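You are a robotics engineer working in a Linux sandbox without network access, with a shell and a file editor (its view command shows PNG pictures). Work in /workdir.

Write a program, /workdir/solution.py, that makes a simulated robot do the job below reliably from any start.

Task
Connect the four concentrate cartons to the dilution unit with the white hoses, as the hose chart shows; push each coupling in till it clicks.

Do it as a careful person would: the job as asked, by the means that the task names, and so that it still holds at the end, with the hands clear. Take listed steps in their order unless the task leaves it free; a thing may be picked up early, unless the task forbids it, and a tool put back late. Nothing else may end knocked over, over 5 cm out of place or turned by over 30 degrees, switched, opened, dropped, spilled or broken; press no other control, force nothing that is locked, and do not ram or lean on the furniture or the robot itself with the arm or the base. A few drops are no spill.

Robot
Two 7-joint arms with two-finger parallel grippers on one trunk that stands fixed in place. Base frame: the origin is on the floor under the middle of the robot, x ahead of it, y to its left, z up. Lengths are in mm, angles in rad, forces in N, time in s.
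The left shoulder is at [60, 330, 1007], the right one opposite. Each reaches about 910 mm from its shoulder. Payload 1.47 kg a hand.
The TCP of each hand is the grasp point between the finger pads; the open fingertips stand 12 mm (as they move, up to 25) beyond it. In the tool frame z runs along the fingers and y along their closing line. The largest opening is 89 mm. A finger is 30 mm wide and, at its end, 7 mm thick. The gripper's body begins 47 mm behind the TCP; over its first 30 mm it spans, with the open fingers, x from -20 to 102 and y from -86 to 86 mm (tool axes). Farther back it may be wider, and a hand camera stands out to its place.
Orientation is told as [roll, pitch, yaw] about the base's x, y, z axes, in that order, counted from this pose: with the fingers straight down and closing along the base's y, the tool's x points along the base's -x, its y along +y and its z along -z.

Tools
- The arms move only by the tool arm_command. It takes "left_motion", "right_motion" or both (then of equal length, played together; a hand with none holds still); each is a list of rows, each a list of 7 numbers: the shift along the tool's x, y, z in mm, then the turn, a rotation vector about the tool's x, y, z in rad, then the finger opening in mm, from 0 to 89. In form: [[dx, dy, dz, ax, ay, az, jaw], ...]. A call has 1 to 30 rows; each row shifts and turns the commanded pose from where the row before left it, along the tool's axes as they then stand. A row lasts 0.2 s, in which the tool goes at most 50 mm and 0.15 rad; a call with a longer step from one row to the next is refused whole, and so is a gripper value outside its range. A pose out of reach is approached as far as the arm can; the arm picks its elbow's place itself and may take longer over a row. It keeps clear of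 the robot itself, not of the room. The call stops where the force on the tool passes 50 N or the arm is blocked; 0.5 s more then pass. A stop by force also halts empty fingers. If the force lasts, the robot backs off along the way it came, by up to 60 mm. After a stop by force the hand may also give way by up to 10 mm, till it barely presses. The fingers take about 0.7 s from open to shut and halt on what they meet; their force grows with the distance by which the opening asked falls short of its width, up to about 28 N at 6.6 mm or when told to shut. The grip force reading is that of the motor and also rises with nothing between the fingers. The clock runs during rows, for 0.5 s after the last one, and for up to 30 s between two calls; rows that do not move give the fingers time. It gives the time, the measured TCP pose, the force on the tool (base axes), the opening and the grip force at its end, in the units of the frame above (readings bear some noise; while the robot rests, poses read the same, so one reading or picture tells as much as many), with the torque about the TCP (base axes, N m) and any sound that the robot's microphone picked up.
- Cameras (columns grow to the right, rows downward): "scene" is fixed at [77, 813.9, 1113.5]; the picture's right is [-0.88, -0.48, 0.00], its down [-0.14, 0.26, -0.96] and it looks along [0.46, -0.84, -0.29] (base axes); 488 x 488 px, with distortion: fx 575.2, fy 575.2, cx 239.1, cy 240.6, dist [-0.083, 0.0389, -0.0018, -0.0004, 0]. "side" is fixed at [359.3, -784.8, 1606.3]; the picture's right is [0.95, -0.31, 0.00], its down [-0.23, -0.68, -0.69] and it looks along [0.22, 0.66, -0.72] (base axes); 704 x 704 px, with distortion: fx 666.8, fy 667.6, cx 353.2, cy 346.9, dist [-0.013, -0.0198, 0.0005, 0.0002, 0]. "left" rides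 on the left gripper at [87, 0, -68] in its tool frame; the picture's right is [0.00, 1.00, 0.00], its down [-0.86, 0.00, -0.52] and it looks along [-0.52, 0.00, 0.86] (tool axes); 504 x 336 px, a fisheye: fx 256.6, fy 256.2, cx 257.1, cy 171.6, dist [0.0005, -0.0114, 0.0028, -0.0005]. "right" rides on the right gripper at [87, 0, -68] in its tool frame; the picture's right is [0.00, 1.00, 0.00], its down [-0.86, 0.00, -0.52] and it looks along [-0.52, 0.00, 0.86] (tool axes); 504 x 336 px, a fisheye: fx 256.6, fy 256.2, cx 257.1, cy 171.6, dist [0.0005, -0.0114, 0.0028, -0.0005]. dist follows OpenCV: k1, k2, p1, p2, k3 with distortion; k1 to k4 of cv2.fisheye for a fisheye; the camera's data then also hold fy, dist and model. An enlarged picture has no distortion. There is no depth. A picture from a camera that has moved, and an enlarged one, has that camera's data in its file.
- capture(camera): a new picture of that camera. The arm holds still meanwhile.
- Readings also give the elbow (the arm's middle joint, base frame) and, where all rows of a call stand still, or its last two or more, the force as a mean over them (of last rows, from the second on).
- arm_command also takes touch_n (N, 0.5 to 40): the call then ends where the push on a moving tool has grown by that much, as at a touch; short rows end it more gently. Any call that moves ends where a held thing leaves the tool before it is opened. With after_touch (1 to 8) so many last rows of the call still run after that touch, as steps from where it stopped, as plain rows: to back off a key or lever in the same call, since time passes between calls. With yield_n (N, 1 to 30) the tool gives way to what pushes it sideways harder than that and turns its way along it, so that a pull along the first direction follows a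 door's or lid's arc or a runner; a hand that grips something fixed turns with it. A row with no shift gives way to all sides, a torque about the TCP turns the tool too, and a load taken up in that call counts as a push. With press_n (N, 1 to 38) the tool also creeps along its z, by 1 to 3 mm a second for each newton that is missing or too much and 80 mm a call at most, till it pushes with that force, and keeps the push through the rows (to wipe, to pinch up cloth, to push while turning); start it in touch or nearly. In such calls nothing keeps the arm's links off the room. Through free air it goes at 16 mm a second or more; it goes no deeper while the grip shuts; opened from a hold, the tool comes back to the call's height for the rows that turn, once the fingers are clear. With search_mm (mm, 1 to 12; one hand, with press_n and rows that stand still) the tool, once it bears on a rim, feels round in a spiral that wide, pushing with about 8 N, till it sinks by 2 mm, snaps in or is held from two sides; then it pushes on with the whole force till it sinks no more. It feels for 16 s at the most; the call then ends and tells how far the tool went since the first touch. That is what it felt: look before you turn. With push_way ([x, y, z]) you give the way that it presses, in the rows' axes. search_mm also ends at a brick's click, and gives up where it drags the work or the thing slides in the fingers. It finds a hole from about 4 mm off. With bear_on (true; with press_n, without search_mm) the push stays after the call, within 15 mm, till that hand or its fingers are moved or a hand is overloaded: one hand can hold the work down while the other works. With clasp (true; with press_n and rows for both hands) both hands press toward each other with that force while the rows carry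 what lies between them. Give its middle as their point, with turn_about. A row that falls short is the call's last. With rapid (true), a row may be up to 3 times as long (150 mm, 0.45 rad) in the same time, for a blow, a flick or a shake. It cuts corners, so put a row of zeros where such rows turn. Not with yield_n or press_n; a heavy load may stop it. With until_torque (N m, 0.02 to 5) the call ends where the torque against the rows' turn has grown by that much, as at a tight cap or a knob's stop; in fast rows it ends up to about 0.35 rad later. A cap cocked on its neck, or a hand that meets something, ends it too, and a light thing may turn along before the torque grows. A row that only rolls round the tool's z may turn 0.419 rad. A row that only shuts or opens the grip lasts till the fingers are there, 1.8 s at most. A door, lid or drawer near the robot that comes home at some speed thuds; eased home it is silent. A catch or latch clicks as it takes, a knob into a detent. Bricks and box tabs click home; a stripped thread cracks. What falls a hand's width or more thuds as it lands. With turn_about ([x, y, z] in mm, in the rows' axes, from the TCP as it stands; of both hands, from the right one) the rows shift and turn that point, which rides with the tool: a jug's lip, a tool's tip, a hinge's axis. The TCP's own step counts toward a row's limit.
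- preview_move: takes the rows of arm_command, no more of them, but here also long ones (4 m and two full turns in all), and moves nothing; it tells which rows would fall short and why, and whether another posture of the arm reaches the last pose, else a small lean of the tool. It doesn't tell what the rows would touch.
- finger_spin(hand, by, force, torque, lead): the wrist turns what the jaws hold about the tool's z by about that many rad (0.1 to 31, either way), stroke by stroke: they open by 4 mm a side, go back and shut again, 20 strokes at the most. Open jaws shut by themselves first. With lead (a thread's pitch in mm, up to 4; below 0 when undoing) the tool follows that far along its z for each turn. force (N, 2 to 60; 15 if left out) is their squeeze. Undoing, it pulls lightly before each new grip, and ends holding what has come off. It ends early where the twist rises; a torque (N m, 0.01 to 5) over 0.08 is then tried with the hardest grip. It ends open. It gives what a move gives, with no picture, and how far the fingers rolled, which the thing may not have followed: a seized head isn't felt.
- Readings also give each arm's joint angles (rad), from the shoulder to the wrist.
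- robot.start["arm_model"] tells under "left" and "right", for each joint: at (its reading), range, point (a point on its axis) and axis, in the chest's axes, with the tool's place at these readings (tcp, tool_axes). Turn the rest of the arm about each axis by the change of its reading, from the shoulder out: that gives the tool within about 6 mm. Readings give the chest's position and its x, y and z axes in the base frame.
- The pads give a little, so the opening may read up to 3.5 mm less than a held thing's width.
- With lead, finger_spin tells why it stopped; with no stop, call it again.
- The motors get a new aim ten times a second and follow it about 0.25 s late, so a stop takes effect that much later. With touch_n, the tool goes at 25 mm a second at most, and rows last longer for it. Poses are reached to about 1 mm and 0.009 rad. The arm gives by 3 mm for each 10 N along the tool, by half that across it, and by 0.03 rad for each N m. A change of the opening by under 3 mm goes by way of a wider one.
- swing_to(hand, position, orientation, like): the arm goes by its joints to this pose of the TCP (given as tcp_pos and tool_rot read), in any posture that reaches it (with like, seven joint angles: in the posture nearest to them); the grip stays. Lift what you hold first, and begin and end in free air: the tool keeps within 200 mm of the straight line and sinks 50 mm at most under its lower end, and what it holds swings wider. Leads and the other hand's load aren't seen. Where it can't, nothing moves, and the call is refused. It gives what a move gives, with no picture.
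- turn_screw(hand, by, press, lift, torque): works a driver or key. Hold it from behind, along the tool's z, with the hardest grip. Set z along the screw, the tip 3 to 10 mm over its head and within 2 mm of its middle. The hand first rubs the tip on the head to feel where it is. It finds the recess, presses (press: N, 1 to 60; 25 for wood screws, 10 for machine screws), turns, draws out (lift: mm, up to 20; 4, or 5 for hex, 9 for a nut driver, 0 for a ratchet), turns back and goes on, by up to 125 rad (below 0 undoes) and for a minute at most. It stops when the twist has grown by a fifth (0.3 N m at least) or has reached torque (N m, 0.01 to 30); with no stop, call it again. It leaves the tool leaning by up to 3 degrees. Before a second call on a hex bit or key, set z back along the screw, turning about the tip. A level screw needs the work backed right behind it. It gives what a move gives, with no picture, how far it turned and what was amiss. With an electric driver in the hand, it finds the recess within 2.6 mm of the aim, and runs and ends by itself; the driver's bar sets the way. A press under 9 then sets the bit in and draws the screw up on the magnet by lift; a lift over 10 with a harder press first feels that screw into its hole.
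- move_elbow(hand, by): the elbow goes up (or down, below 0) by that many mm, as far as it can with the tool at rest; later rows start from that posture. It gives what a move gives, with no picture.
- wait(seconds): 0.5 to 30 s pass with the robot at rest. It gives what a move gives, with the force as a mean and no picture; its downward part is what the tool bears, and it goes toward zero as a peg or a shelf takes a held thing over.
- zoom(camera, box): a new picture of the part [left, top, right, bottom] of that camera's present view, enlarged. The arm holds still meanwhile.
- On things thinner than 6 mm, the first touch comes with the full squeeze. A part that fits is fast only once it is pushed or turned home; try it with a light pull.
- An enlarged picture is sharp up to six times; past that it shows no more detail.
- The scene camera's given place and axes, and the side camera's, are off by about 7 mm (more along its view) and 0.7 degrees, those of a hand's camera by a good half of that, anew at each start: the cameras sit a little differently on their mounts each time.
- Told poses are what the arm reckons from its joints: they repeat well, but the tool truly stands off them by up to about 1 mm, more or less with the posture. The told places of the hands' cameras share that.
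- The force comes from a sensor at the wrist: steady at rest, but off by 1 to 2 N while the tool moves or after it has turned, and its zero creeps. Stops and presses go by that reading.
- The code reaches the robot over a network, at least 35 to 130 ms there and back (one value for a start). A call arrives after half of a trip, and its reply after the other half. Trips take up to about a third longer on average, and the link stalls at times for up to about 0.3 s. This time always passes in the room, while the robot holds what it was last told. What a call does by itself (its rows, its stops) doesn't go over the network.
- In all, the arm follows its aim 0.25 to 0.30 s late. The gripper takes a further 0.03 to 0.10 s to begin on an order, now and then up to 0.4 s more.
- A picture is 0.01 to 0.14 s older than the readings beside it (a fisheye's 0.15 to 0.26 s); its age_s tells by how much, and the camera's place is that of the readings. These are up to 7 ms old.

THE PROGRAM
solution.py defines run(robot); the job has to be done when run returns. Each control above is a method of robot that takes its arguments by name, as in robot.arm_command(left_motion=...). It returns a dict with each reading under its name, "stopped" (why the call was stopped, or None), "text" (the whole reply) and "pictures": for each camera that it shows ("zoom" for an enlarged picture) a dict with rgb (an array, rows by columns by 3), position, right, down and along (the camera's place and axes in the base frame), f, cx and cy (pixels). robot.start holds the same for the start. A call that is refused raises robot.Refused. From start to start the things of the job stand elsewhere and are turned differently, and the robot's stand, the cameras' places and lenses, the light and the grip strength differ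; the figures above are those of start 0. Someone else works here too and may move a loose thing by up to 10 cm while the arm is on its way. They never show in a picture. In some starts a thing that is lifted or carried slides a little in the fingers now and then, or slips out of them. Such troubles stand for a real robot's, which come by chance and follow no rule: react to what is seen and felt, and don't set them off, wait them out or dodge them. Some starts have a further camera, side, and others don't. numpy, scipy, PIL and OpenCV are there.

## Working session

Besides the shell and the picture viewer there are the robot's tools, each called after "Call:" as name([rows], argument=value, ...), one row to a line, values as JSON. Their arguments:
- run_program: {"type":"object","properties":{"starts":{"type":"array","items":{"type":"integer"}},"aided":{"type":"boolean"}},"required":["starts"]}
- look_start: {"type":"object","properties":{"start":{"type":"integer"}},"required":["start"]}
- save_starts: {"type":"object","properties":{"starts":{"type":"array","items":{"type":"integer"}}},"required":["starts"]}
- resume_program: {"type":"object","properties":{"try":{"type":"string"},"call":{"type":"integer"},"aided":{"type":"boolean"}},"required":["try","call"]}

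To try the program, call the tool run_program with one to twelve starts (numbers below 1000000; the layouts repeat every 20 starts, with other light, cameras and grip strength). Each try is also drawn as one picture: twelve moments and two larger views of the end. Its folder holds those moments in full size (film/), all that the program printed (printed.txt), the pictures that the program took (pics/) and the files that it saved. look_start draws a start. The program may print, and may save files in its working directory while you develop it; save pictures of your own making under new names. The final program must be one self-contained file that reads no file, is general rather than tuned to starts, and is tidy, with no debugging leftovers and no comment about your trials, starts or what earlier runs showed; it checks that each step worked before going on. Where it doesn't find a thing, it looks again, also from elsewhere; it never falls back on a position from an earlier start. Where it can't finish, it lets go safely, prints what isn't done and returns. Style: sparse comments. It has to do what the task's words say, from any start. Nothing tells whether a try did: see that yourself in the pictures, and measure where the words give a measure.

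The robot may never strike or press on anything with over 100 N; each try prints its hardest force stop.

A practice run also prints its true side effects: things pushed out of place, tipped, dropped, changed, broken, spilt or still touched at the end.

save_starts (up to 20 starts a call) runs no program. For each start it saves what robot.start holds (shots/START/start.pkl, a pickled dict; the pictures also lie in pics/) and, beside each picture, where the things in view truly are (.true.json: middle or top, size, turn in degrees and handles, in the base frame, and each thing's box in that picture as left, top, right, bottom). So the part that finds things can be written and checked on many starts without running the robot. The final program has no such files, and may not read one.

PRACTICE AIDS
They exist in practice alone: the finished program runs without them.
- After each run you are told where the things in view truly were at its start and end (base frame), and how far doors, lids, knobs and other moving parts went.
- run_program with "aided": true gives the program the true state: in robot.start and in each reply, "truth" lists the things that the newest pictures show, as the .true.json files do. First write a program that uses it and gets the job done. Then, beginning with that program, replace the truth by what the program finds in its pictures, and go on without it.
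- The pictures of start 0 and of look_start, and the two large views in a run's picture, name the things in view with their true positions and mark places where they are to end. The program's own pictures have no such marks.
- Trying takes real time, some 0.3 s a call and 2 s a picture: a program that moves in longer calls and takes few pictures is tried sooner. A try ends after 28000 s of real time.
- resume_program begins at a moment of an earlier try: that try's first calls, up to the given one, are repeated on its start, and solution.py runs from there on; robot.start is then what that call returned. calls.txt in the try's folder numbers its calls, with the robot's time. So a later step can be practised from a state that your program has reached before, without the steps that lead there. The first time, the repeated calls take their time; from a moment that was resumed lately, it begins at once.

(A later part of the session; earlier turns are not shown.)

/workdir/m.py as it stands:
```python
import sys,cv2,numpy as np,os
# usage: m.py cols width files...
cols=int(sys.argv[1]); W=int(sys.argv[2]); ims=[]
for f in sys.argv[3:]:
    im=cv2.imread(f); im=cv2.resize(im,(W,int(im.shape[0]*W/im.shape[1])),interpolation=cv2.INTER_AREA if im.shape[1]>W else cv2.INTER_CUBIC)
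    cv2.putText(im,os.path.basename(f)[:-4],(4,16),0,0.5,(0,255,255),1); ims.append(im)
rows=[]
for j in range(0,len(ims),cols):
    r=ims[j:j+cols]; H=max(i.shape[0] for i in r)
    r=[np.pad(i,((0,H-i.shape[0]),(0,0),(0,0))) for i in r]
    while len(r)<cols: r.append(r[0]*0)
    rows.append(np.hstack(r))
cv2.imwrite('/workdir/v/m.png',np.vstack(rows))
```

```bash
cd /workdir && cat src/a_head.py src/b_board.py
```

```text
"""Connects the four concentrate cartons to the dilution unit as the hose chart shows."""
import itertools
from contextlib import suppress
from dataclasses import dataclass
from functools import cached_property

import cv2
import numpy as np
from scipy import ndimage
from scipy.optimize import least_squares
from scipy.signal import lfilter
from scipy.spatial import cKDTree
from scipy.spatial.transform import Rotation

HANDS = ("right", "left")
UP = np.array([0.0, 0.0, 1.0])

# Sizes of the parts in mm. Sockets are counted from left to right along the board.
SOCKETS = np.array([262.0, 166.0, 78.0, 26.0, -26.0, -78.0, -166.0, -262.0])
CARTONS, INLETS = (0, 1, 6, 7), (2, 3, 4, 5)
SOCKET_HEIGHT, RING_RADIUS, HOLE_RADIUS = 55.0, 11.7, 3.9
BOARD_LIP, BOARD_HALF = 27.0, 310.0
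# Places along a coupling's axis, from its middle.
RELIEF_END, BODY_REAR, BODY_FRONT, STEM_TIP = -25.5, -15.5, 11.5, 25.5
BODY_RADIUS, HOSE_RADIUS, HOSE_LENGTH = 7.5, 2.75, 380.0
FINGER_REACH, FINGER_HALF = 25.2, 14.5


class Trouble(Exception):
    """A step did not work out; the caller may look again and retry."""


def unit(v):
    return v / np.linalg.norm(v, axis=-1, keepdims=True)


def heading(yaw):
    return np.array([np.cos(yaw), np.sin(yaw), 0.0])


def leftward(yaw):
    return heading(yaw + np.pi / 2)


def wrap(angle):
    return (angle + np.pi) % (2 * np.pi) - np.pi


def rotation_of(rpy):
    return Rotation.from_euler("xyz", rpy).as_matrix() @ np.diag([-1.0, 1.0, -1.0])


def turn_between(axes, other):
    return Rotation.from_matrix(axes.T @ other).as_rotvec()


def leaning(yaw, lean):
    """Tool axes with the fingers down, their tips swung by `lean` toward `yaw`."""
    return rotation_of([0.0, -lean, yaw])


def ramp(value, zero, one):
    return np.clip((value - zero) / (one - zero), 0, 1)


def blur(image, sigma):
    return cv2.GaussianBlur(image, (0, 0), sigma)


def disc(radius):
    return cv2.getStructuringElement(cv2.MORPH_ELLIPSE, (2 * radius + 1,) * 2)


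class View:
    """A hand camera's picture; `mount` corrects the camera's told pose, `gain` its colour cast."""

    def __init__(self, picture, mount=np.zeros(6), gain=np.ones(3)):
        self.picture, self.gain = picture, gain
        told = unit(np.array([picture[k] for k in ("right", "down", "along")], float)).T
        self.position = np.asarray(picture["position"], float) + told @ mount[:3]
        self.axes = told @ Rotation.from_rotvec(mount[3:]).as_matrix()
        self.focal = np.array([picture["f"], picture.get("fy", picture["f"])])
        self.centre = np.array([picture["cx"], picture["cy"]])
        self.fisheye = picture["dist"] if picture.get("model") == "fisheye" else None
        self.size = np.array(np.shape(picture["rgb"])[1::-1])

    @cached_property
    def rgb(self):
        return (np.asarray(self.picture["rgb"]) * self.gain).astype(np.float32)

    @cached_property
    def pale(self):
        """Log brightness that is high only where the picture is whitish."""
        return np.log(blur(self.rgb, 0.6).min(axis=2) + 10)

    @cached_property
    def orange(self):
        """From 0 to 1, how far each pixel shows a coupling's colour, in shade or highlight."""
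        red, green, blue = np.moveaxis(blur(self.rgb, 0.8), 2, 0)
        blue = blue / np.sqrt(self.gain[2])
        hue = (green - blue) / np.maximum(red - blue, 1e-3)
        chroma = (red - green) * ramp(hue, 0.17, 0.26) * ramp(hue, 0.78, 0.68)
        nearby = np.maximum(cv2.dilate(chroma, disc(9)), 32)
        return ramp(chroma * (1 + 1.5 * ramp(green, 150, 210)) / nearby, 0.25, 0.7)

    def read(self, layer, points):
        return ndimage.map_coordinates(layer, np.moveaxis(self.project(points), -1, 0)[::-1], order=1, mode="nearest")

    def stretch(self, angle):
        return np.polyval([*self.fisheye[::-1], 1.0], angle * angle)

    def project(self, points):
        local = (np.asarray(points, float) - self.position) @ self.axes
        if self.fisheye is None:
            scale = 1 / np.maximum(local[..., 2], 1e-3)
        else:
            radius = np.hypot(local[..., 0], local[..., 1]) + 1e-9
            angle = np.arctan2(radius, local[..., 2])
            scale = angle * self.stretch(np.minimum(angle, 1.3)) / radius
        return local[..., :2] * scale[..., None] * self.focal + self.centre

    def rays(self, pixels):
        flat = (np.asarray(pixels, float) - self.centre) / self.focal
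        if self.fisheye is not None:
            angle = bent = np.linalg.norm(flat, axis=-1, keepdims=True) + 1e-9
            for _ in range(5):
                angle = bent / self.stretch(angle)
            flat = flat * np.tan(angle) / bent
        return unit(flat @ self.axes[:, :2].T + self.axes[:, 2])

    def on_plane(self, pixels, point, normal=UP):
        rays = self.rays(pixels)
        return self.position + rays * ((point - self.position) @ normal / (rays @ normal))[..., None]

    def sees(self, points, margin=2):
        pixels = self.project(points)
        return np.all((pixels > margin) & (pixels < self.size - 1 - margin), axis=-1)

    def sample(self, grid):
        """Colours at a rows x columns x 3 array of places; black outside the picture."""
        pixels = np.clip(self.project(grid), -9, 9999).astype(np.float32)
        return cv2.remap(self.rgb, pixels[..., 0], pixels[..., 1], cv2.INTER_LINEAR)


# ---------------------------------------------------------------- board and chart

@dataclass
class Board:
    """The sockets' face: its middle at table height and the way that couplings go in."""
    foot: np.ndarray
    yaw: float

    @property
    def inward(self):
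        return heading(self.yaw)

    @property
    def table(self):
        return self.foot[2]

    def place(self, out, left, height):
        out, left, height = (np.asarray(v, float)[..., None] for v in (out, left, height))
        return self.foot - out * self.inward + left * leftward(self.yaw) + height * UP

    def local(self, points):
        return (points - self.foot) @ np.array([-self.inward, leftward(self.yaw), UP]).T

    def socket(self, index):
        return self.place(0, SOCKETS[index], SOCKET_HEIGHT)


def ring_candidates(view):
    """Pixels that are dark, with a bright ring round them and dark again outside."""
    pale = np.log(blur(view.rgb.min(axis=2).astype(np.float32), 0.5) + 12)
    best = np.zeros_like(pale)
    size = pale.shape[::-1]

    def around(radius, squash):
        return np.array([cv2.warpAffine(pale, np.float32([[1, 0, radius * np.cos(a)],
                                                          [0, 1, radius * squash * np.sin(a)]]), size)
                         for a in np.arange(12) * np.pi / 6])

    for radius, squash in itertools.product((2.8, 3.5, 4.5, 6.0, 8.0), (0.65, 0.9)):
        ring = around(radius, squash).min(axis=0)
        outside = np.sort(around(2.1 * radius, squash), axis=0)[-3]
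        best = np.maximum(best, ring - np.maximum(pale, outside))
    rows, cols = np.nonzero((best == cv2.dilate(best, disc(5))) & (best > 0.12))
    order = np.argsort(-best[rows, cols])[:20]
    return np.stack([cols[order], rows[order]], axis=1).astype(float)


def find_board(view):
    """Matches the level row of sockets to the rings in a picture; None if it isn't there."""
    pixels = ring_candidates(view)
    rays = view.rays(pixels)
    slopes = [ray / -ray[2] for ray in rays if ray[2] < -0.15]
    best, best_score = None, 4.5
    for a, b in itertools.permutations(slopes, 2):
        yaw = np.arctan2(b[0] - a[0], a[1] - b[1])
        if abs(yaw) > 0.8:
            continue
        for i, j in itertools.combinations(range(8), 2):
            drop = (SOCKETS[i] - SOCKETS[j]) / np.linalg.norm(a - b)
            if j - i < 4 or not 60 < drop < 650:
                continue
            board = Board(view.position + drop * a - SOCKETS[i] * leftward(yaw) - SOCKET_HEIGHT * UP, yaw)
            misses = cKDTree(pixels).query(view.project(board.socket(slice(None))))[0]
            score = np.exp(-(misses / 3.5) ** 2).sum()
            if score > best_score:
                best, best_score = board, score
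    return best


def spot_rings(view, board, slack, likeness=0.85):
    """The pixel of each free socket that shows within `slack` mm of where it is expected."""
    step = 0.5
    span = np.arange(-15, 15.1, step)
    radius = np.hypot(*np.meshgrid(span, span))
    pattern = blur(((radius > HOLE_RADIUS) & (radius < RING_RADIUS)).astype(np.float32), 1.2)
    across, upward = np.meshgrid(*[np.arange(-15 - slack, 15.1 + slack, step)] * 2)
    found = {}
    for index, left in enumerate(SOCKETS):
        sight = unit(board.socket(index) - view.position)
        if not view.sees(board.socket(index), 12) or sight @ board.inward < 0.45:
            continue
        patch = view.sample(board.place(0, left + across, SOCKET_HEIGHT + upward)).min(axis=2)
        match = cv2.matchTemplate(patch, pattern, cv2.TM_CCOEFF_NORMED)
        row, col = np.unravel_index(match.argmax(), match.shape)
        if match.max() < likeness or min(row, col) < 1 or max(row, col) > len(match) - 2:
            continue
        shift = [step * (at + 0.5 * (a - c) / (a - 2 * b + c)) - slack for at, (a, b, c) in
                 ((col, match[row, col - 1:col + 2]), (row, match[row - 1:row + 2, col]))]
        found[index] = view.project(board.place(0, left + shift[0], SOCKET_HEIGHT + shift[1]))
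    return found


def fit_mount(sightings, board, trust):
    """Fits a camera's mount to (picture, rings) pairs; `trust` holds the board's x, y, z and yaw."""
    spread = np.array([4.0, 4.0, 6.0, 0.008, 0.008, 0.008])

    def misses(x):
        guess = Board(x[6:9], x[9])
        parts = [(View(picture, x[:6]).project(guess.socket(list(rings))) - list(rings.values())).ravel()
                 for picture, rings in sightings if rings]
        return np.concatenate(parts + [np.r_[0.4 / spread, trust] * (x - first)])

    first = np.r_[np.zeros(6), board.foot, board.yaw]
    fit = least_squares(misses, first, loss="soft_l1", f_scale=0.5, x_scale=np.r_[spread, 4, 4, 4, 0.01])
    return fit.x[:6], Board(fit.x[6:9], fit.x[9]), np.sqrt(np.mean(fit.fun ** 2))


def white_gain(view, board, rings):
    """Channel gains that make the inlets' white rings grey."""
    turn = np.linspace(0, 2 * np.pi, 24)
    circle = 8 * (np.cos(turn)[:, None] * leftward(board.yaw) + np.sin(turn)[:, None] * UP)
    middles = view.on_plane(list(rings.values()), board.foot, board.inward)
    white = np.median(view.sample(middles[:, None] + circle), axis=(0, 1))
    return white[0] / white


def hue_and_saturation(rgb):
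    hsv = cv2.cvtColor(rgb.astype(np.float32), cv2.COLOR_RGB2HSV)
    return np.radians(hsv[..., 0]), hsv[..., 1] * hsv[..., 2] / (hsv[..., 2] + 12)


def read_chart(view, board):
    """(carton, inlet) pairs: the chart's coloured tabs stand in a row over the inlets' letters."""
    across, height = np.meshgrid(np.arange(-25, 26, 2.0), np.arange(70, 140, 2.0))
    colours = [np.median(view.sample(board.place(0, SOCKETS[i] + across, height)), axis=(0, 1)) for i in CARTONS]
    carton_hues = hue_and_saturation(np.array([colours]))[0][0]
    across, height = np.meshgrid(np.arange(450, -450, -1.5), np.arange(165, 420, 1.5))
    hue, saturation = hue_and_saturation(view.sample(board.place(-90, across, height)))
    offs = np.abs(wrap(hue[..., None] - carton_hues))
    blobs = []
    for k in range(4):
        mask = (saturation > 0.4) & (offs.argmin(axis=2) == k) & (offs[..., k] < 0.45)
        mask = cv2.morphologyEx(mask.astype(np.uint8), cv2.MORPH_CLOSE, disc(4))
        _, _, stats, middles = cv2.connectedComponentsWithStats(mask)
        largest = 1 + np.argsort(-stats[1:, 4])[:5]
        blobs.append([np.r_[middles[i], stats[i, 2]] for i in largest if stats[i, 4] > 80])
    best, least = None, 0.35
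    for tabs in map(np.array, itertools.product(*blobs)):
        order = np.argsort(tabs[:, 0])
        gaps = np.diff(tabs[order, :2], axis=0)
        pitch = gaps[:, 0].mean() + 1e-6
        uneven = max(np.abs(gaps - gaps.mean(axis=0)).max(), np.abs(tabs[:, 2] - 0.92 * pitch).max()) / pitch
        if uneven < least:
            best, least = [(CARTONS[k], inlet) for k, inlet in zip(order, INLETS)], uneven
    return best
```

```bash
cd /workdir && cat src/c_hoses.py src/d_grasp.py
```

```text
# ---------------------------------------------------------------- couplings and hoses

@dataclass(eq=False)
class Coupling:
    """A loose coupling; `leg` runs from its relief along the hose to the middle of the bend."""
    middle: np.ndarray
    yaw: float
    score: float
    leg: np.ndarray = None
    mate: "Coupling" = None
    is_right: bool = None

    def along(self, distance):
        return self.middle + np.asarray(distance, float)[..., None] * heading(self.yaw)


def coupling_scores(view, middles, yaws):
    """How well a level coupling at each pose explains the picture, from 0 to about 1."""
    axes = np.stack([np.cos(yaws), np.sin(yaws), np.zeros_like(yaws)], axis=-1)
    sight = unit(middles - view.position)
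    sideways = unit(np.cross(axes, sight))
    cosine = np.sum(axes * sight, axis=-1, keepdims=True)
    slant = cosine / np.sqrt(1 - cosine ** 2)

    def read(layer, along, across):
        along = np.broadcast_to(along, (len(middles), np.shape(along)[-1]))
        points = (middles[:, None, None] + along[:, :, None, None] * axes[:, None, None]
                  + np.array(across, float)[:, None] * sideways[:, None, None])
        return view.read(layer, points).mean(axis=(1, 2))

    # Seen at a slant, the rim of a round part covers what lies beyond it.
    front = BODY_FRONT + 5.7 * np.abs(slant)
    rear = BODY_REAR + np.where(slant > 0, 5.0, 7.0) * slant
    joint = RELIEF_END + np.where(slant > 0, 2.6, 3.7) * slant
    flank, stub = np.arange(-12.0, 4, 3), np.arange(-41.0, -30, 2.5)
    body = read(view.orange, np.arange(-10.0, 10, 3), [-4.5, 0, 4.5])
    sides = read(view.orange, flank, [-6.2, 6.2]) - read(view.orange, flank, [-8.8, 8.8])
    ends = (read(view.orange, front - [0.6, 1.8], [-4, 4]) - read(view.orange, front + [0.6, 1.8], [-4, 4])
            + read(view.orange, rear + [0.6, 1.8], [0]) - read(view.orange, rear - [0.6, 1.8], [0]))
    relief = read(view.pale, joint - [0.7, 2, 4], [-1, 1]) - read(view.pale, joint + [0.7, 2, 4], [-2, 0, 2])
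    hose = read(view.pale, stub, [-1.2, 1.2]) - read(view.pale, stub, [-4.5, 4.5])
    return body * (0.2 + 0.2 * sides + 0.1 * ends + 0.25 * np.tanh(relief) + 0.15 * np.tanh(1.5 * hose))


def settle_coupling(view, middle, yaw):
    offsets = np.array(list(itertools.product(range(-2, 3), repeat=3)), float)
    for size in (0.8, 0.3):
        middles, yaws = middle + size * offsets * [1, 1, 0], yaw + 0.05 * size * offsets[:, 2]
        scores = coupling_scores(view, middles, yaws)
        middle, yaw = middles[scores.argmax()], yaws[scores.argmax()]
    weights = np.exp((scores - scores.max()) / 0.004)
    return Coupling(np.average(middles, 0, weights), wrap(np.average(yaws, 0, weights)), scores.max())


def level_grid(low, high, z, step):
    x, y = np.meshgrid(np.arange(low[0], high[0], step), np.arange(low[1], high[1], step), indexing="ij")
    return np.stack([x, y, np.full_like(x, z)], axis=-1)


def orange_places(view, board, low, high):
    """Places between the corners `low` and `high` where a small orange thing lies on the table."""
    grid = level_grid(low, high, board.table + BODY_RADIUS, 1.5)
    core = ndimage.binary_erosion((view.read(view.orange, grid) > 0.3) & view.sees(grid), iterations=2)
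    local = board.local(grid)
    points = grid[core & ((local[..., 0] > 16) | (np.abs(local[..., 1]) > BOARD_HALF))]
    labels, count = ndimage.label(view.orange > 0.3)
    blob = ndimage.map_coordinates(labels, view.project(points).T[::-1], order=0)
    return points[np.bincount(blob, minlength=count + 1)[blob] < 900]


def find_couplings(view, board, low, high):
    points = orange_places(view, board, low, high)
    if not len(points):
        return []
    turns = np.arange(48) * np.pi / 24
    scores = np.array([coupling_scores(view, points, np.full(len(points), yaw)) for yaw in turns])
    yaws, scores = turns[scores.argmax(axis=0)], scores.max(axis=0)
    found = []
    while scores.max() > 0.45:
        best = scores.argmax()
        coupling = settle_coupling(view, points[best], yaws[best])
        scores[best] = 0
        scores[cKDTree(coupling.along(np.arange(-14, 13, 2))).query(points)[0] < 10] = 0
        if coupling.score > 0.55:
            found.append(coupling)
    return found


def hose_evidence(view, board, low, high):
    """A function that tells, from 0 to 1, how much places on the table look like a hose's middle."""
    pale = view.read(view.pale, level_grid(low, high, board.table + 4, 1.0))
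    thin = ramp(cv2.morphologyEx(pale, cv2.MORPH_TOPHAT, disc(7)), 0.05, 0.5)

    def evidence(points, directions):
        normal = np.stack([-np.sin(directions), np.cos(directions)], axis=-1)

        def at(layer, offset):
            return ndimage.map_coordinates(layer, (points + offset * normal - low[:2]).T, order=1, mode="nearest")

        middle = at(pale, 0)
        ridge = middle - np.maximum(np.minimum(at(pale, 2.6), at(pale, 4)), np.minimum(at(pale, -2.6), at(pale, -4)))
        groove = np.minimum(at(pale, 5), at(pale, -5)) - 0.5 * (at(pale, 1.5) + at(pale, -1.5))
        lit = ramp(middle, 4.0, 4.4)
        return 0.5 * at(thin, 0) + 0.5 * np.tanh(np.maximum(ridge, 0) / 0.15) + 0.3 * lit * ramp(groove, 0.02, 0.15)

    return evidence


def follow_leg(coupling, evidence, step=5.0):
    """Beam search along half a hose; returns the best paths, their last directions and scores."""
    count = int(round(HOSE_LENGTH / 2 / step))
    turns = np.linspace(-0.5, 0.5, 15)
    paths = coupling.along([RELIEF_END])[None, :, :2]
    directions, scores = np.array([coupling.yaw + np.pi]), np.zeros(1)
    for i in range(count):
        usual, spread = (0.2, 0.45) if i >= count - 7 else (0.0, 0.25)
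        parents = np.repeat(np.arange(len(paths)), len(turns))
        turn = np.tile(turns, len(paths))
        directions = directions[parents] + turn
        stride = step * np.stack([np.cos(directions), np.sin(directions)], axis=-1)
        ends = paths[parents, -1] + stride
        scores = (scores[parents] - ((np.abs(turn) - usual) / spread) ** 2
                  + 0.5 * (evidence(ends, directions) + evidence(ends - stride / 2, directions)))
        order = np.argsort(-scores)
        cells = np.round(np.c_[ends / 1.5, directions / 0.12][order]).astype(np.int64) @ [1, 4096, 4096 ** 2]
        keep = order[np.sort(np.unique(cells, return_index=True)[1])[:600]]
        paths = np.concatenate([paths[parents[keep]], ends[keep, None]], axis=1)
        directions, scores = directions[keep], scores[keep]
    return paths, directions, scores / count


def best_pairing(free, worth):
    """The disjoint pairs among the indices `free` with the largest total worth."""
    if len(free) < 2:
        return 0.0, []
    options = [best_pairing(free[1:], worth)]
    for other in free[1:]:
        if (free[0], other) in worth:
            total, pairs = best_pairing([i for i in free[1:] if i != other], worth)
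            options.append((total + worth[free[0], other], pairs + [(free[0], other)]))
    return max(options, key=lambda option: option[0])


def trace_hoses(view, board, couplings, low, high):
    """Gives each coupling its leg and, where two legs meet in a bend, its mate."""
    evidence = hose_evidence(view, board, low - 60, high + 60)
    beams = [follow_leg(coupling, evidence) for coupling in couplings]
    worth, choice = {}, {}
    for i, j in itertools.combinations(range(len(couplings)), 2):
        (paths_a, ways_a, scores_a), (paths_b, ways_b, scores_b) = beams[i], beams[j]
        gap = np.linalg.norm(paths_a[:, None, -1] - paths_b[None, :, -1], axis=-1)
        kink = np.abs(wrap(ways_a[:, None] - ways_b + np.pi))
        joined = (scores_a[:, None] + scores_b) / 2 - 0.013 * ((gap / 5) ** 2 + (kink / 0.5) ** 2)
        if joined.max() > 0.45:
            worth[i, j], choice[i, j] = joined.max(), np.unravel_index(joined.argmax(), joined.shape)
    picks = {}
    for i, j in best_pairing(list(range(len(couplings))), worth)[1]:
        couplings[i].mate, couplings[j].mate = couplings[j], couplings[i]
        picks[i], picks[j] = choice[i, j]
    for i, coupling in enumerate(couplings):
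        path = beams[i][0][picks.get(i, 0)]
        coupling.leg = np.c_[path, np.full(len(path), board.table + HOSE_RADIUS)]
    for coupling in couplings:
        if coupling.mate:
            forward = (coupling.middle + coupling.mate.middle) / 2 - coupling.leg[-1]
            coupling.is_right = bool(np.cross(forward, coupling.middle - coupling.mate.middle)[2] < 0)


# ---------------------------------------------------------------- grasps

LEAN = 0.2
BODY_SETBACKS = (8.0, 13.0)
FINGER_THICKNESS = 8.0
# Corners of the nearly shut gripper in the tool frame.
HULL = np.array([[x, side * y, z] for side in (-1, 1) for x, y, z in
                 ((-15, 22, 25), (15, 22, 25), (-20, 62, -47), (102, 62, -47), (-60, 18, -85), (-60, 18, -125))])


@dataclass(eq=False)
class Grasp:
    """A hold `setback` mm behind a coupling's middle, with `gaps` to the right and left pad."""
    coupling: Coupling
    setback: float
    point: np.ndarray
    yaw: float
    gaps: np.ndarray
    backward: bool

    @property
    def on_body(self):
        return self.setback in BODY_SETBACKS

    @property
    def width(self):
        return 2 * (BODY_RADIUS if self.on_body else HOSE_RADIUS)

    @property
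    def opening(self):
        return self.width + np.maximum(self.gaps, 0).sum()

    def pose(self, point, yaw, floor):
        """The tool's pose with the pads round `point` and the fingertips at height `floor`."""
        yaw, lean = yaw + np.pi * self.backward, LEAN * self.on_body
        position = point - (FINGER_REACH - 3) * np.sin(lean) * heading(yaw)
        position[2] = floor + fingertip_drop(lean)
        return position, leaning(yaw, lean)

    def approach(self, floor):
        right, left = np.maximum(self.gaps, 0)
        return self.pose(self.point + (left - right) / 2 * leftward(self.yaw), self.yaw, floor)


def fingertip_drop(lean):
    return FINGER_REACH * np.cos(lean) + FINGER_HALF * np.sin(lean)


def clears_board(board, pose):
    """Whether the gripper stays in front of the board and of what stands in line with it."""
    out, left, height = board.local(pose[0] + HULL @ pose[1].T).T
    limit = np.where(np.abs(left) > BOARD_HALF, 20, np.where(height < 15, BOARD_LIP + 1, 6))
    return bool(np.all(out > limit))


def outline(coupling):
    """Rows of x, y and radius of discs that cover a coupling and its leg."""
    along = np.arange(-24.0, 25, 3)
    radii = np.where(along < BODY_REAR, 4.0, np.where(along < BODY_FRONT + 1, BODY_RADIUS, 2.5))
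    return np.r_[np.c_[coupling.along(along)[:, :2], radii],
                 np.c_[coupling.leg[:, :2], np.full(len(coupling.leg), HOSE_RADIUS)]]


def plugged_outline(board, index, other):
    """Discs that cover a hose on its way from one socket toward the other."""
    out = np.arange(0.0, 135, 4)
    left = SOCKETS[index] + (SOCKETS[other] - SOCKETS[index]) * np.interp(out, (40, 65, 100, 150), (0, 0.02, 0.12, 0.3))
    return np.c_[board.place(out, left, 0)[:, :2], np.where(out < 30, BODY_RADIUS, 4.0)]


def finger_gaps(point, yaw, radius, discs):
    """Gaps that put each finger midway between the part and whatever lies beside it."""
    along, across = ((discs[:, :2] - point[:2]) @ np.array([heading(yaw), leftward(yaw)])[:, :2].T).T
    room = np.abs(across) - discs[:, 2] - radius - FINGER_THICKNESS
    beside = np.abs(along) < FINGER_HALF + 4
    return np.array([room[beside & (side * across >= 0)].min(initial=13.0) / 2 for side in (-1, 1)])


def grasps_of(coupling, discs, board):
    """The ways to hold a coupling, or the hose behind it, among the things that `discs` cover."""
    holds = [(setback, coupling.along(-setback), coupling.yaw, BODY_RADIUS) for setback in BODY_SETBACKS]
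    for i in range(4, 32 if board.local(coupling.middle)[0] < 20 else 22, 2):
        chord = coupling.leg[i - 3] - coupling.leg[i + 3]
        holds.append((5 * i - RELIEF_END, coupling.leg[i - 3:i + 4].mean(axis=0),
                      np.arctan2(chord[1], chord[0]), HOSE_RADIUS))
    grasps = [Grasp(coupling, setback, point, yaw, finger_gaps(point, yaw, radius, discs), backward)
              for setback, point, yaw, radius in holds for backward in (False, True)]
    return [grasp for grasp in grasps if abs(wrap(grasp.yaw + np.pi * grasp.backward - board.yaw)) < 2.2
            and clears_board(board, grasp.approach(board.table))]
```

```bash
cd /workdir && cat src/e_arms.py dbg.py mk.sh lg.sh ed.py pic.py
```

```text
# ---------------------------------------------------------------- moving and looking

OPEN = 89.0


class Arms:
    """Moves one hand at a time through (position, axes) poses, while the other one is parked."""

    def __init__(self, robot):
        self.robot = robot
        self.state = robot.wait(seconds=0.5)
        self.hand = "left"
        self.jaw = OPEN
        self.mount = {hand: np.zeros(6) for hand in HANDS}
        self.gain = {hand: np.ones(3) for hand in HANDS}
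        self.clicks = 0

    def pose_of(self, hand):
        return np.array(self.state[hand + "_tcp_pos"], float), rotation_of(self.state[hand + "_tool_rot"])

    @property
    def position(self):
        return self.pose_of(self.hand)[0]

    @property
    def axes(self):
        return self.pose_of(self.hand)[1]

    @property
    def width(self):
        return float(self.state[self.hand + "_width"])

    @property
    def holding(self):
        return self.jaw == 0 and self.width > 1.5

    def steps(self, hand, poses, pace, turn_pace=0.14, ease=1):
        """Tool-frame steps through the poses; changes of speed are spread over `ease` steps."""
        path = [self.pose_of(hand)]
        for goal, goal_axes in poses:
            position, axes = path[-1]
            turn = turn_between(axes, goal_axes)
            count = int(max(np.linalg.norm(goal - position) / pace, np.linalg.norm(turn) / turn_pace)) + 1
            path += [(position + share * (goal - position), axes @ Rotation.from_rotvec(share * turn).as_matrix())
                     for share in np.arange(1, count + 1) / count]
        positions, frames = zip(*(path + path[-1:] * (ease - 1)))
        shifts = lfilter(np.ones(ease), ease, np.diff(positions, axis=0), axis=0)
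        return [np.r_[a.T @ shift, turn_between(a, b)] for shift, a, b in zip(shifts, frames, frames[1:])]

    def motion(self, hand, steps):
        return {hand + "_motion": [[*map(float, step), float(self.jaw)] for step in steps]}

    def reaches(self, hand, poses):
        try:
            reply = self.robot.preview_move(**self.motion(hand, self.steps(hand, poses, 400.0, 1.0)))
        except self.robot.Refused:
            return False
        return "fall short" not in reply["text"]

    def command(self, steps, **options):
        for first in range(0, len(steps), 30):
            self.state = self.robot.arm_command(**self.motion(self.hand, steps[first:first + 30]), **options)
            self.clicks += any(word in str(self.state.get("heard", "")) for word in ("snap", "click"))
            if self.state["stopped"] or "out of reach" in self.state["text"]:
                break
        return self.state["stopped"]

    def move(self, *poses, pace=45.0, ease=1, jaw=None, within=8.0):
        """Goes through the poses at `pace` mm a row and comes to rest at the last."""
        self.jaw = self.jaw if jaw is None else jaw
        for _ in range(3):
            points = np.array([self.position] + [position for position, _ in poses])
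            stopped = self.command(self.steps(self.hand, poses, pace, ease=ease) + [np.zeros(6)])
            if stopped:
                raise Trouble(stopped)
            gaps = np.linalg.norm(points - self.position, axis=1)
            twist = np.linalg.norm(turn_between(self.axes, poses[-1][1]))
            if gaps[-1] < within and twist < 0.03 + within / 500:
                return
            poses = poses[np.argmin(gaps[:-1] + gaps[1:] - np.linalg.norm(np.diff(points, axis=0), axis=1)):]
        if gaps[-1] > 8 or twist > 0.06:
            raise Trouble(f"the {self.hand} hand fell short of its goal")

    def feel(self, shift, force, pace=4.0):
        """Goes straight by `shift`; True if the hand met something on the way."""
        steps = self.steps(self.hand, [(self.position + shift, self.axes)], pace)
        return bool(self.command(steps, touch_n=force))

    def grip(self, jaw):
        self.jaw = jaw
        self.command([np.zeros(6)])

    def straighten(self):
        """In free air, swings the elbow back from wherever a joint's limit has pushed it."""
        first, second, third, fourth, _, sixth, seventh = self.state[self.hand + "_joint angles"]
        if abs(third) > 0.35:
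            like = [float(wrap(first + third)), float(second * np.cos(third)), 0.0, fourth, 0.0, sixth, seventh]
            with suppress(self.robot.Refused):
                self.state = self.robot.swing_to(hand=self.hand, position=self.position.tolist(), like=like,
                                                 orientation=list(self.state[self.hand + "_tool_rot"]))

    def park(self):
        side = 1 if self.hand == "left" else -1
        self.move((np.array([340.0, side * 470, 1100.0]), leaning(side * 0.65, 0)))
        self.straighten()

    def use(self, hand):
        if hand != self.hand:
            self.park()
            self.hand = hand

    def view(self, picture):
        return View(picture, self.mount[self.hand], self.gain[self.hand])

    def look(self):
        return self.view(self.robot.capture(camera=self.hand)["pictures"][self.hand])

    def zoom(self, whole, points):
        """An enlarged picture of that part of the present view `whole` which holds the points."""
        pixels = np.clip(whole.project(points), 0, whole.size)
        box = [int(v) for v in (*pixels.min(axis=0), *pixels.max(axis=0))]
        return self.view(self.robot.zoom(camera=self.hand, box=box)["pictures"]["zoom"])




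# ---- development harness
import pickle, base64, time, traceback
RESUME = None
np.set_printoptions(precision=1, suppress=True, linewidth=200)
_LOG = open('log.txt', 'w', buffering=1)
_J = [None]
class _Count:
    def __init__(s, r): s.r = r; s.n = 0
    def __getattr__(s, k):
        v = getattr(s.r, k)
        if k in ('Refused', 'start'): return v
        def f(**a):
            s.n += 1
            r = v(**a)
            if k == 'arm_command':
                h = 'left' if 'left_motion' in a else 'right'
                o = {x: y for x, y in a.items() if 'motion' not in x and x != 'push_way'}
                if o or r['stopped'] or r.get('heard'):
                    b = _J[0].board
                    log('    cmd', h[0], o, b.local(np.array(r[h + '_tcp_pos'])) if b else '', 'F', r[h + '_wrist_force'], 'w', r[h + '_width'], r.get('heard', ''), str(r['stopped'])[:70])
            if 'out of reach' in r['text'] or k == 'move_elbow': log('    REACH', k, [l for l in r['text'].split('\n') if 'reach' in l][0][-95:])
            return r
        return f
def log(*a):
    j = _J[0]
    print(f"[{j.arms.robot.n} {j.arms.state['time_s']:.0f}s]", *a, file=_LOG)
def _wrap(name, before=None, after=None):
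    f = getattr(Job, name)
    def g(s, *a, **k):
        if before: before(s, *a)
        try: r = f(s, *a, **k)
        except Exception as e:
            if not getattr(e, 'seen', 0): log('  !!', name, repr(e)[:200]); e.seen = 1
            raise
        if after: after(s, r, *a)
        return r
    setattr(Job, name, g)
def _state(s, *a):
    d = {k: v for k, v in s.__dict__.items() if k not in ('arms', 'mishaps', 'board')}
    pickle.dump((d, (s.board.foot, s.board.yaw), {k: getattr(s.arms, k) for k in ('hand', 'jaw', 'mount', 'gain')}), open(f'state_{s.arms.robot.n}.pkl', 'wb'))
    log('STEP', a, sorted(s.plugged))
_th = trace_hoses
def trace_hoses(view, board, C, low, high):
    _th(view, board, C, low, high)
    im = view.sample(level_grid(low, high, board.table + 4, 1.)[:490, :540]).clip(0, 255).astype(np.uint8)
    for k, c in enumerate(C):
        col = [(255,0,0),(0,255,0),(0,128,255),(255,0,255),(0,255,255),(255,255,0),(0,0,255),(128,0,255)][min(k, C.index(c.mate)) % 8] if c.mate in C else (0, 0, 0)
        for p in c.leg: cv2.circle(im, tuple(int(round(x)) for x in (p - low)[1::-1]), 1, col, -1)
        cv2.line(im, *[tuple(int(round(x)) for x in (p - low)[1::-1]) for p in c.along([-15, 25])], (0, 0, 255) if c.is_right else (255, 255, 255), 1)
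    cv2.imwrite(f'sv_{_J[0].arms.robot.n:03d}.png', im[::-1, ::-1, ::-1])
def _cs(s, c): return '(%.0f,%.0f,%.0f° %.2f %s)' % (*s.board.local(c.middle)[:2], np.degrees(wrap(c.yaw - s.board.yaw)), c.score, {True: 'R', False: 'L', None: '?'}[c.is_right])
_wrap('start_hose', _state); _wrap('finish_hose', _state)
_wrap('survey', None, lambda s, r, left, *a: log('  survey', s.arms.hand[0], round(left), *[_cs(s, c) for c in sorted(r, key=lambda c: c.middle[1])]))
_wrap('pick', lambda s, g: log('  pick', s.arms.hand[0], _cs(s, g.coupling), g.setback, g.gaps, 'back' * g.backward), lambda s, r, g: log('    held', s.arms.width, s.board.local(s.arms.position)))
_wrap('aim', lambda s, g: setattr(g, 'old', (g.point, g.yaw)), lambda s, r, g: log('    aim', g.point - g.old[0], round(np.degrees(g.yaw - g.old[1]), 1)))
_wrap('plug', lambda s, g, i: log('  plug', i)); _wrap('let_go', lambda s: log('  let_go', s.board.local(s.arms.position), s.arms.width))
_wrap('shift', lambda s, o, *a: log('  shift', [(round(a[1]), a[2]) for a in o[:1]]))
_wrap('sight_socket', None, lambda s, r, i: log('    ring', np.round(r - SOCKETS[i], 1)))
_wrap('calibrate', None, lambda s, r, *a: log('calib', r.foot, round(r.yaw, 3), s.arms.mount[s.arms.hand] * [1, 1, 1, 1e3, 1e3, 1e3]))
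_init, _gb, _run = Job.__init__, Job.get_bearings, run
def _i(s, r): _J[0] = s; _init(s, r)
def _g(s):
    if not RESUME: return _gb(s)
    d, b, a = pickle.loads(base64.b64decode(RESUME)); s.__dict__.update(d); s.board = Board(*b); s.arms.__dict__.update(a)
_cn = Job.connect
Job.connect = lambda s, a, b: b in s.plugged or _cn(s, a, b)
_print = print
def print(*a, **k):
    if a[0] != 'Trying again:': _print(*a, **k)
Job.__init__, Job.get_bearings = _i, _g
def run(robot):
    _run(_Count(robot)); log('END', sorted(_J[0].plugged)); print('plugged', len(_J[0].plugged))
#!/bin/bash
# mk.sh [final | state.pkl]
cd /workdir
if [ "$1" = final ]; then cat src/*.py > solution.py; else cat src/*.py dbg.py > solution.py; fi
if [[ "$1" == *.pkl ]]; then echo "RESUME = '$(base64 -w0 $1)'" >> solution.py; fi
python -m py_compile solution.py && wc -l solution.py
grep -v -e "touch_n': 3}" -e " held " -e let_go -e " aim " runs/$1/log.txt | sed 's/stopped in row.*changed by.*/touch/; s/  */ /g' | cut -c1-${2:-230}
def sub(f,a,b):
    s=open(f).read(); assert s.count(a)==1,(s.count(a),a); open(f,'w').write(s.replace(a,b))
def between(f,a,z,b):
    s=open(f).read(); i=s.index(a); j=s.index(z,i+1) if z else len(s); open(f,'w').write(s[:i]+b+s[j:])
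A,B,C,D,E,F=['/workdir/src/'+n+'.py' for n in ('a_head','b_board','c_hoses','d_grasp','e_arms','f_job')]
import sys,glob
# pic.py run call -> newest picture file taken at or before that call
R='runs/'+sys.argv[1]; P=sorted(glob.glob(R+'/pics/*.png')); P=[p for p in P if '/000_' not in p]
n=sum(1 for l in open(R+'/calls.txt') if l.split()[0].isdigit() and int(l.split()[0])<=int(sys.argv[2]) and l.split()[-1] in('capture','zoom'))
print(P[n-1])
```

```bash
cd /workdir && ./lg.sh 015_start3 | head -80; ls runs/015_start3 | head -40
```

```text
[18 23s] calib [ 654.8 -160.1 729.8] -0.016 [ 3.5 2. 5.3 2.2 -7.2 6. ]
[27 33s] REACH arm_command rm can: row 4 (row 4: joint 7 at its end (1 is at the shoulder); short by 9.0 mm and 0.052 rad)
[31 39s] calib [ 654. -161.7 730.2] -0.013 [ 2.2 -0.9 0.9 2.9 -11.2 1.3]
[31 39s] STEP (5,) []
[36 42s] survey l 440 (72,308,-2° 0.85 R) (70,347,-2° 0.86 L) (86,387,1° 0.84 R) (87,410,-6° 0.86 L) (86,465,16° 0.85 R) (91,497,13° 0.86 L) (150,540,-12° 0.88 R) (142,578,-12° 0.88 L)
[36 42s] shift [(-120, 14.0)]
[40 50s] pick r (72,308,-2° 0.85 R) 8.0 [6.5 6.5] 
[51 72s] STEP (5,) []
[56 76s] survey r -31 (85,-116,-1° 0.89 R) (148,47,49° 0.81 L)
[57 76s] plug 5
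[57 76s] pick r (148,47,49° 0.81 L) 8.0 [6.5 6.5] 
[65 90s] ring 0.5
[69 95s] cmd r {'touch_n': 17} [ 34. -76.9 73. ] F [-0.9, -0.2, -0.2] w 14.7 touch
[72 109s] STEP (5, 7) [5]
[77 113s] survey r -96 (50,-121,1° 0.88 ?)
[78 113s] plug 7
[78 113s] pick r (50,-121,1° 0.88 ?) 8.0 [6.5 6.5] 
[86 126s] ring 2.4
[88 128s] cmd r {'touch_n': 17} [ 31.7 -259.5 73.9] F [-1.6, 0.7, -0.7] w 14.7 touch
[91 140s] STEP (2,) [5, 7]
[98 150s] survey l 440 (87,387,2° 0.86 R) (88,410,-6° 0.88 L) (87,465,16° 0.86 R) (91,497,12° 0.87 L) (151,540,-13° 0.89 R) (142,578,-12° 0.88 L)
[98 150s] shift [(36, 355.0)]
[103 150s] pick l (87,387,2° 0.86 R) 45.5 [6.5 6.5] 
[115 177s] STEP (2,) [5, 7]
[120 181s] survey l 301 (84,212,-6° 0.83 R) (88,313,11° 0.83 L) (120,449,58° 0.84 R) (211,489,79° 0.83 L) (150,540,-12° 0.86 ?) (141,578,-12° 0.85 ?)
[120 181s] shift [(36, 355.0)]
[124 189s] pick r (84,212,-6° 0.83 R) 8.0 [6.5 6.5] 
[136 214s] STEP (2,) [5, 7]
[141 218s] survey r 125 (86,43,-5° 0.87 R) (141,214,39° 0.79 L) (155,289,71° 0.78 R) (174,293,91° 0.85 L)
[141 218s] shift [(316, 355.0)]
[169 238s] pick l (155,289,71° 0.78 R) 8.0 [ 6.5 -4.3] back
[174 247s] !! pick Trouble('the fingers did not get down to the table')
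[176 250s] STEP (2,) [5, 7]
[177 250s] REACH arm_command can: row 13 (row 13: joint 7 at its end (1 is at the shoulder); short by 5.0 mm and 0.017 rad)
[181 254s] survey l 125 (87,42,-6° 0.85 R) (142,214,41° 0.78 L) (155,288,71° 0.80 R) (177,292,93° 0.86 L)
[181 254s] shift [(316, 355.0)]
[210 275s] pick l (155,288,71° 0.80 R) 8.0 [ 6.5 -3.5] back
[214 284s] !! pick Trouble('the fingers did not get down to the table')
[216 287s] STEP (2,) [5, 7]
[217 287s] REACH arm_command can: row 13 (row 13: joint 7 at its end (1 is at the shoulder); short by 5.0 mm and 0.017 rad)
[221 291s] survey l 125 (86,43,-5° 0.85 R) (142,214,41° 0.78 L) (153,287,70° 0.82 R) (178,292,94° 0.86 L)
[221 291s] shift [(316, 355.0)]
[272 324s] pick l (153,287,70° 0.82 R) 8.0 [ 6.5 -2.1] back
[276 333s] !! pick Trouble('the fingers did not get down to the table')
[278 336s] STEP (2,) [5, 7]
[279 336s] REACH arm_command can: row 13 (row 13: joint 7 at its end (1 is at the shoulder); short by 5.0 mm and 0.035 rad)
[283 340s] survey l 125 (87,43,-5° 0.85 R) (143,214,41° 0.77 L) (154,287,70° 0.82 R) (181,292,96° 0.86 L)
[283 340s] shift [(316, 355.0)]
[367 395s] !! shift Trouble('no hand can take hold of the hose')
[367 395s] STEP (2,) [5, 7]
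[368 395s] REACH arm_command can: row 11 (row 11: joint 7 at its end (1 is at the shoulder); short by 31.0 mm and 0.035 rad)
[372 399s] survey l 125 (87,43,-5° 0.86 R) (144,214,41° 0.81 L) (154,287,70° 0.81 R) (182,292,96° 0.85 L)
[372 399s] shift [(316, 355.0)]
[401 419s] pick l (182,292,96° 0.85 L) 8.0 [-1.4 6.5] back
[405 427s] !! pick Trouble('the fingers did not get down to the table')
[407 430s] STEP (2,) [5, 7]
[408 430s] REACH arm_command can: row 11 (row 11: joint 7 at its end (1 is at the shoulder); short by 31.0 mm and 0.14 rad)
[412 434s] survey l 125 (87,43,-5° 0.85 R) (143,214,41° 0.79 L) (154,287,69° 0.81 R) (181,292,96° 0.86 L)
[412 434s] shift [(316, 355.0)]
[495 488s] !! shift Trouble('no hand can take hold of the hose')
[495 488s] STEP (2,) [5, 7]
[496 488s] REACH arm_command can: row 11 (row 11: joint 7 at its end (1 is at the shoulder); short by 31.0 mm and 0.035 rad)
[500 492s] survey l 125 (87,43,-4° 0.87 R) (144,214,41° 0.82 L) (154,286,69° 0.81 R) (182,291,96° 0.85 L)
[500 492s] shift [(316, 355.0)]
[582 546s] !! shift Trouble('no hand can take hold of the hose')
[582 546s] STEP (2,) [5, 7]
[583 546s] REACH arm_command can: row 11 (row 11: joint 7 at its end (1 is at the shoulder); short by 31.0 mm and 0.035 rad)
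[587 550s] survey l 125 (87,43,-5° 0.86 R) (144,214,41° 0.82 L) (154,287,69° 0.81 R) (182,292,96° 0.85 L)
[587 550s] shift [(316, 355.0)]
[670 603s] !! shift Trouble('no hand can take hold of the hose')
[670 603s] STEP (2,) [5, 7]
[671 603s] REACH arm_command can: row 11 (row 11: joint 7 at its end (1 is at the shoulder); short by 31.0 mm and 0.035 rad)
[675 607s] survey l 125 (87,43,-5° 0.86 R) (144,214,41° 0.82 L) (154,287,69° 0.81 R) (182,292,95° 0.85 L)
[675 607s] shift [(316, 355.0)]
[758 660s] !! shift Trouble('no hand can take hold of the hose')
[758 660s] STEP (2,) [5, 7]
[759 660s] REACH arm_command can: row 11 (row 11: joint 7 at its end (1 is at the shoulder); short by 31.0 mm and 0.035 rad)
[763 665s] survey l 125 (87,43,-5° 0.86 R) (144,214,41° 0.82 L) (155,287,70° 0.81 R) (182,292,96° 0.84 L)
[763 665s] shift [(316, 355.0)]
[846 719s] !! shift Trouble('no hand can take hold of the hose')
calls.txt
film
film.png
log.txt
pics
printed.txt
solution.py
state_1023.pkl
state_1111.pkl
state_115.pkl
state_1199.pkl
state_1287.pkl
state_136.pkl
state_1375.pkl
state_1463.pkl
state_176.pkl
state_216.pkl
state_278.pkl
state_31.pkl
state_367.pkl
state_407.pkl
state_495.pkl
state_51.pkl
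state_582.pkl
state_670.pkl
state_72.pkl
state_758.pkl
state_846.pkl
state_91.pkl
state_934.pkl
sv_036.png
sv_056.png
sv_077.png
sv_098.png
sv_1028.png
sv_1116.png
sv_120.png
sv_1204.png
sv_1292.png
sv_1380.png
```

```bash
cd /workdir && R=runs/015_start3; python m.py 4 400 $R/sv_098.png $R/sv_120.png $R/sv_141.png $R/sv_181.png; ./lg.sh 015_start5 | sed -n '/STEP (0,)/,$p' | cut -c1-200 | head -120
```

```text
[354 506s] STEP (0,) [1, 2, 4, 5, 6, 7]
[359 511s] survey l 440 (74,499,8° 0.85 R) (78,520,27° 0.91 L)
[359 511s] shift [(220, 14.0)]
[362 515s] pick r (74,499,8° 0.85 R) 8.0 [ 6.5 -3.1] 
[365 520s] REACH arm_command ched as far as the arm can: row 1 (row 1: the arm is stretched; short by 13.0 mm and 0.017 rad)
[366 521s] REACH arm_command roached as far as the arm can: row 1 (row 1: the arm is stretched; short by 9.0 mm and 0.0 rad)
[367 522s] REACH arm_command roached as far as the arm can: row 1 (row 1: the arm is stretched; short by 6.0 mm and 0.0 rad)
[367 523s] !! pick Trouble('the right hand fell short of its goal')
[368 525s] STEP (0,) [1, 2, 4, 5, 6, 7]
[373 532s] survey l 440 (74,500,8° 0.85 R) (78,521,27° 0.91 L)
[373 532s] shift [(220, 14.0)]
[376 536s] pick r (74,500,8° 0.85 R) 8.0 [ 6.5 -3.1] 
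[377 536s] REACH arm_command ached as far as the arm can: row 17 (row 17: the arm is stretched; short by 5.0 mm and 0.0 rad)
[381 545s] !! pick Trouble('the fingers did not get down to the table')
[383 546s] REACH arm_command roached as far as the arm can: row 4 (row 4: the arm is stretched; short by 9.0 mm and 0.0 rad)
[384 550s] STEP (0,) [1, 2, 4, 5, 6, 7]
[390 558s] survey l 440 (73,500,8° 0.86 R) (77,523,29° 0.92 L)
[390 558s] shift [(220, 14.0)]
[395 564s] pick l (73,500,8° 0.86 R) 8.0 [ 6.5 -2.6] 
[399 571s] !! pick Trouble('the fingers did not get down to the table')
[401 574s] STEP (0,) [1, 2, 4, 5, 6, 7]
[406 577s] survey l 440 (73,501,8° 0.85 R) (77,524,31° 0.92 L)
[406 577s] shift [(220, 14.0)]
[409 581s] pick r (73,501,8° 0.85 R) 85.5 [-6.3 6.5] 
[414 591s] !! pick Trouble('the fingers did not get down to the table')
[416 594s] STEP (0,) [1, 2, 4, 5, 6, 7]
[421 601s] survey l 440 (73,501,9° 0.84 R) (78,525,32° 0.92 L)
[421 601s] shift [(220, 14.0)]
[427 607s] pick l (73,501,9° 0.84 R) 8.0 [ 6.5 -2.5] 
[431 615s] !! pick Trouble('the fingers did not get down to the table')
[433 618s] STEP (0,) [1, 2, 4, 5, 6, 7]
[437 621s] survey l 440 (73,502,8° 0.85 R) (78,526,32° 0.92 L)
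[437 621s] shift [(220, 14.0)]
[442 626s] pick l (73,502,8° 0.85 R) 45.5 [ 6.5 -6.7] 
[446 633s] !! pick Trouble('the fingers did not get down to the table')
[448 637s] STEP (0,) [1, 2, 4, 5, 6, 7]
[452 639s] survey l 440 (73,502,8° 0.83 R) (78,526,31° 0.91 L)
[452 639s] shift [(220, 14.0)]
[455 644s] pick r (73,502,8° 0.83 R) 115.5 [-6.6 -6.7] 
[459 652s] !! pick Trouble('the fingers did not get down to the table')
[461 655s] STEP (0,) [1, 2, 4, 5, 6, 7]
[466 662s] survey l 440 (72,502,8° 0.86 R) (77,525,31° 0.91 L)
[466 662s] shift [(220, 14.0)]
[471 668s] pick l (72,502,8° 0.86 R) 45.5 [-6.4 -6.3] 
[475 675s] !! pick Trouble('the fingers did not get down to the table')
[477 678s] STEP (0,) [1, 2, 4, 5, 6, 7]
[481 680s] survey l 440 (72,502,8° 0.84 R) (77,525,31° 0.91 L)
[481 680s] shift [(220, 14.0)]
[486 685s] pick l (72,502,8° 0.84 R) 8.0 [ 6.5 -2.5] 
[490 693s] !! pick Trouble('the fingers did not get down to the table')
[492 695s] STEP (0,) [1, 2, 4, 5, 6, 7]
[496 698s] survey l 440 (72,505,10° 0.85 R) (77,527,32° 0.92 L)
[496 698s] shift [(220, 14.0)]
[499 702s] pick r (72,505,10° 0.85 R) 75.5 [-6.5 6.5] 
[502 707s] REACH arm_command oached as far as the arm can: row 1 (row 1: the arm is stretched; short by 10.0 mm and 0.0 rad)
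[503 708s] REACH arm_command roached as far as the arm can: row 1 (row 1: the arm is stretched; short by 6.0 mm and 0.0 rad)
[504 709s] REACH arm_command roached as far as the arm can: row 1 (row 1: the arm is stretched; short by 5.0 mm and 0.0 rad)
[504 710s] !! pick Trouble('the right hand fell short of its goal')
[505 711s] STEP (0,) [1, 2, 4, 5, 6, 7]
[511 720s] survey l 440 (72,505,10° 0.84 R) (77,527,32° 0.91 L)
[511 720s] shift [(220, 14.0)]
[514 724s] pick r (72,505,10° 0.84 R) 115.5 [ 6.5 -6.6] 
[525 746s] STEP (0,) [1, 2, 4, 5, 6, 7]
[530 750s] survey r 309 (87,229,3° 0.85 R) (91,255,31° 0.89 L)
[530 750s] shift [(330, 14.0)]
[532 750s] pick r (91,255,31° 0.89 L) 115.5 [6.5 4.5] 
[544 771s] STEP (0,) [1, 2, 4, 5, 6, 7]
[548 774s] survey r 310 (128,245,-50° 0.84 R) (88,331,0° 0.83 L)
[548 774s] shift [(220, 14.0)]
[550 774s] pick r (128,245,-50° 0.84 R) 8.0 [6.5 6.5] 
[561 795s] STEP (0,) [1, 2, 4, 5, 6, 7]
[566 799s] survey r 309 (84,225,7° 0.84 R) (118,297,48° 0.86 L)
[567 799s] plug 0
[567 799s] pick r (118,297,48° 0.86 L) 8.0 [6.5 6.5] 
[577 816s] STEP (0,) [1, 2, 4, 5, 6, 7]
[582 820s] survey r 309 (85,226,3° 0.85 R) (103,282,37° 0.87 L)
[583 820s] plug 0
[583 820s] pick r (103,282,37° 0.87 L) 8.0 [6.5 6.5] 
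[591 834s] ring -2.4
[595 838s] cmd r {'touch_n': 17} [ 34.7 260. 74.8] F [-0.8, -0.2, 0.0] w 15.0 touch
[598 847s] STEP (0, 3) [0, 1, 2, 4, 5, 6, 7]
[603 851s] survey r 246 (50,280,-24° 0.83 ?)
[603 851s] shift [(220, 14.0)]
[605 851s] pick r (50,280,-24° 0.83 ?) 45.5 [6.5 6.5] 
[616 871s] STEP (0, 3) [0, 1, 2, 4, 5, 6, 7]
[620 873s] survey r 246 (50,344,35° 0.85 ?)
[624 876s] survey r 246 (51,343,35° 0.79 ?)
[628 880s] survey r 246 (49,344,33° 0.83 ?)
[632 882s] survey r 246 (51,344,34° 0.81 ?)
[632 882s] !! finish_hose Trouble("the hose's free end does not show")
[632 882s] STEP (0, 3) [0, 1, 2, 4, 5, 6, 7]
[636 885s] survey r 246 (50,344,35° 0.85 ?)
[640 888s] survey r 246 (52,344,35° 0.67 ?)
[644 891s] survey r 246 (50,344,34° 0.82 ?)
[648 894s] survey r 246 (51,344,34° 0.81 ?)
[648 894s] !! finish_hose Trouble("the hose's free end does not show")
[648 894s] STEP (0, 3) [0, 1, 2, 4, 5, 6, 7]
[652 897s] survey r 246 (50,344,35° 0.85 ?)
[656 900s] survey r 246 (51,343,35° 0.81 ?)
[660 904s] survey r 246 (50,344,34° 0.79 ?)
[664 906s] survey r 246 (51,344,34° 0.79 ?)
[664 906s] !! finish_hose Trouble("the hose's free end does not show")
[664 906s] STEP (0, 3) [0, 1, 2, 4, 5, 6, 7]
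[668 910s] survey r 246 (50,344,35° 0.84 ?)
[672 913s] survey r 246 (52,344,36° 0.70 ?)
[676 916s] survey r 246 (50,344,34° 0.81 ?)
[680 919s] survey r 246
[680 919s] !! finish_hose Trouble("the hose's free end does not show")
[681 923s] END [0, 1, 2, 4, 5, 6, 7]
```

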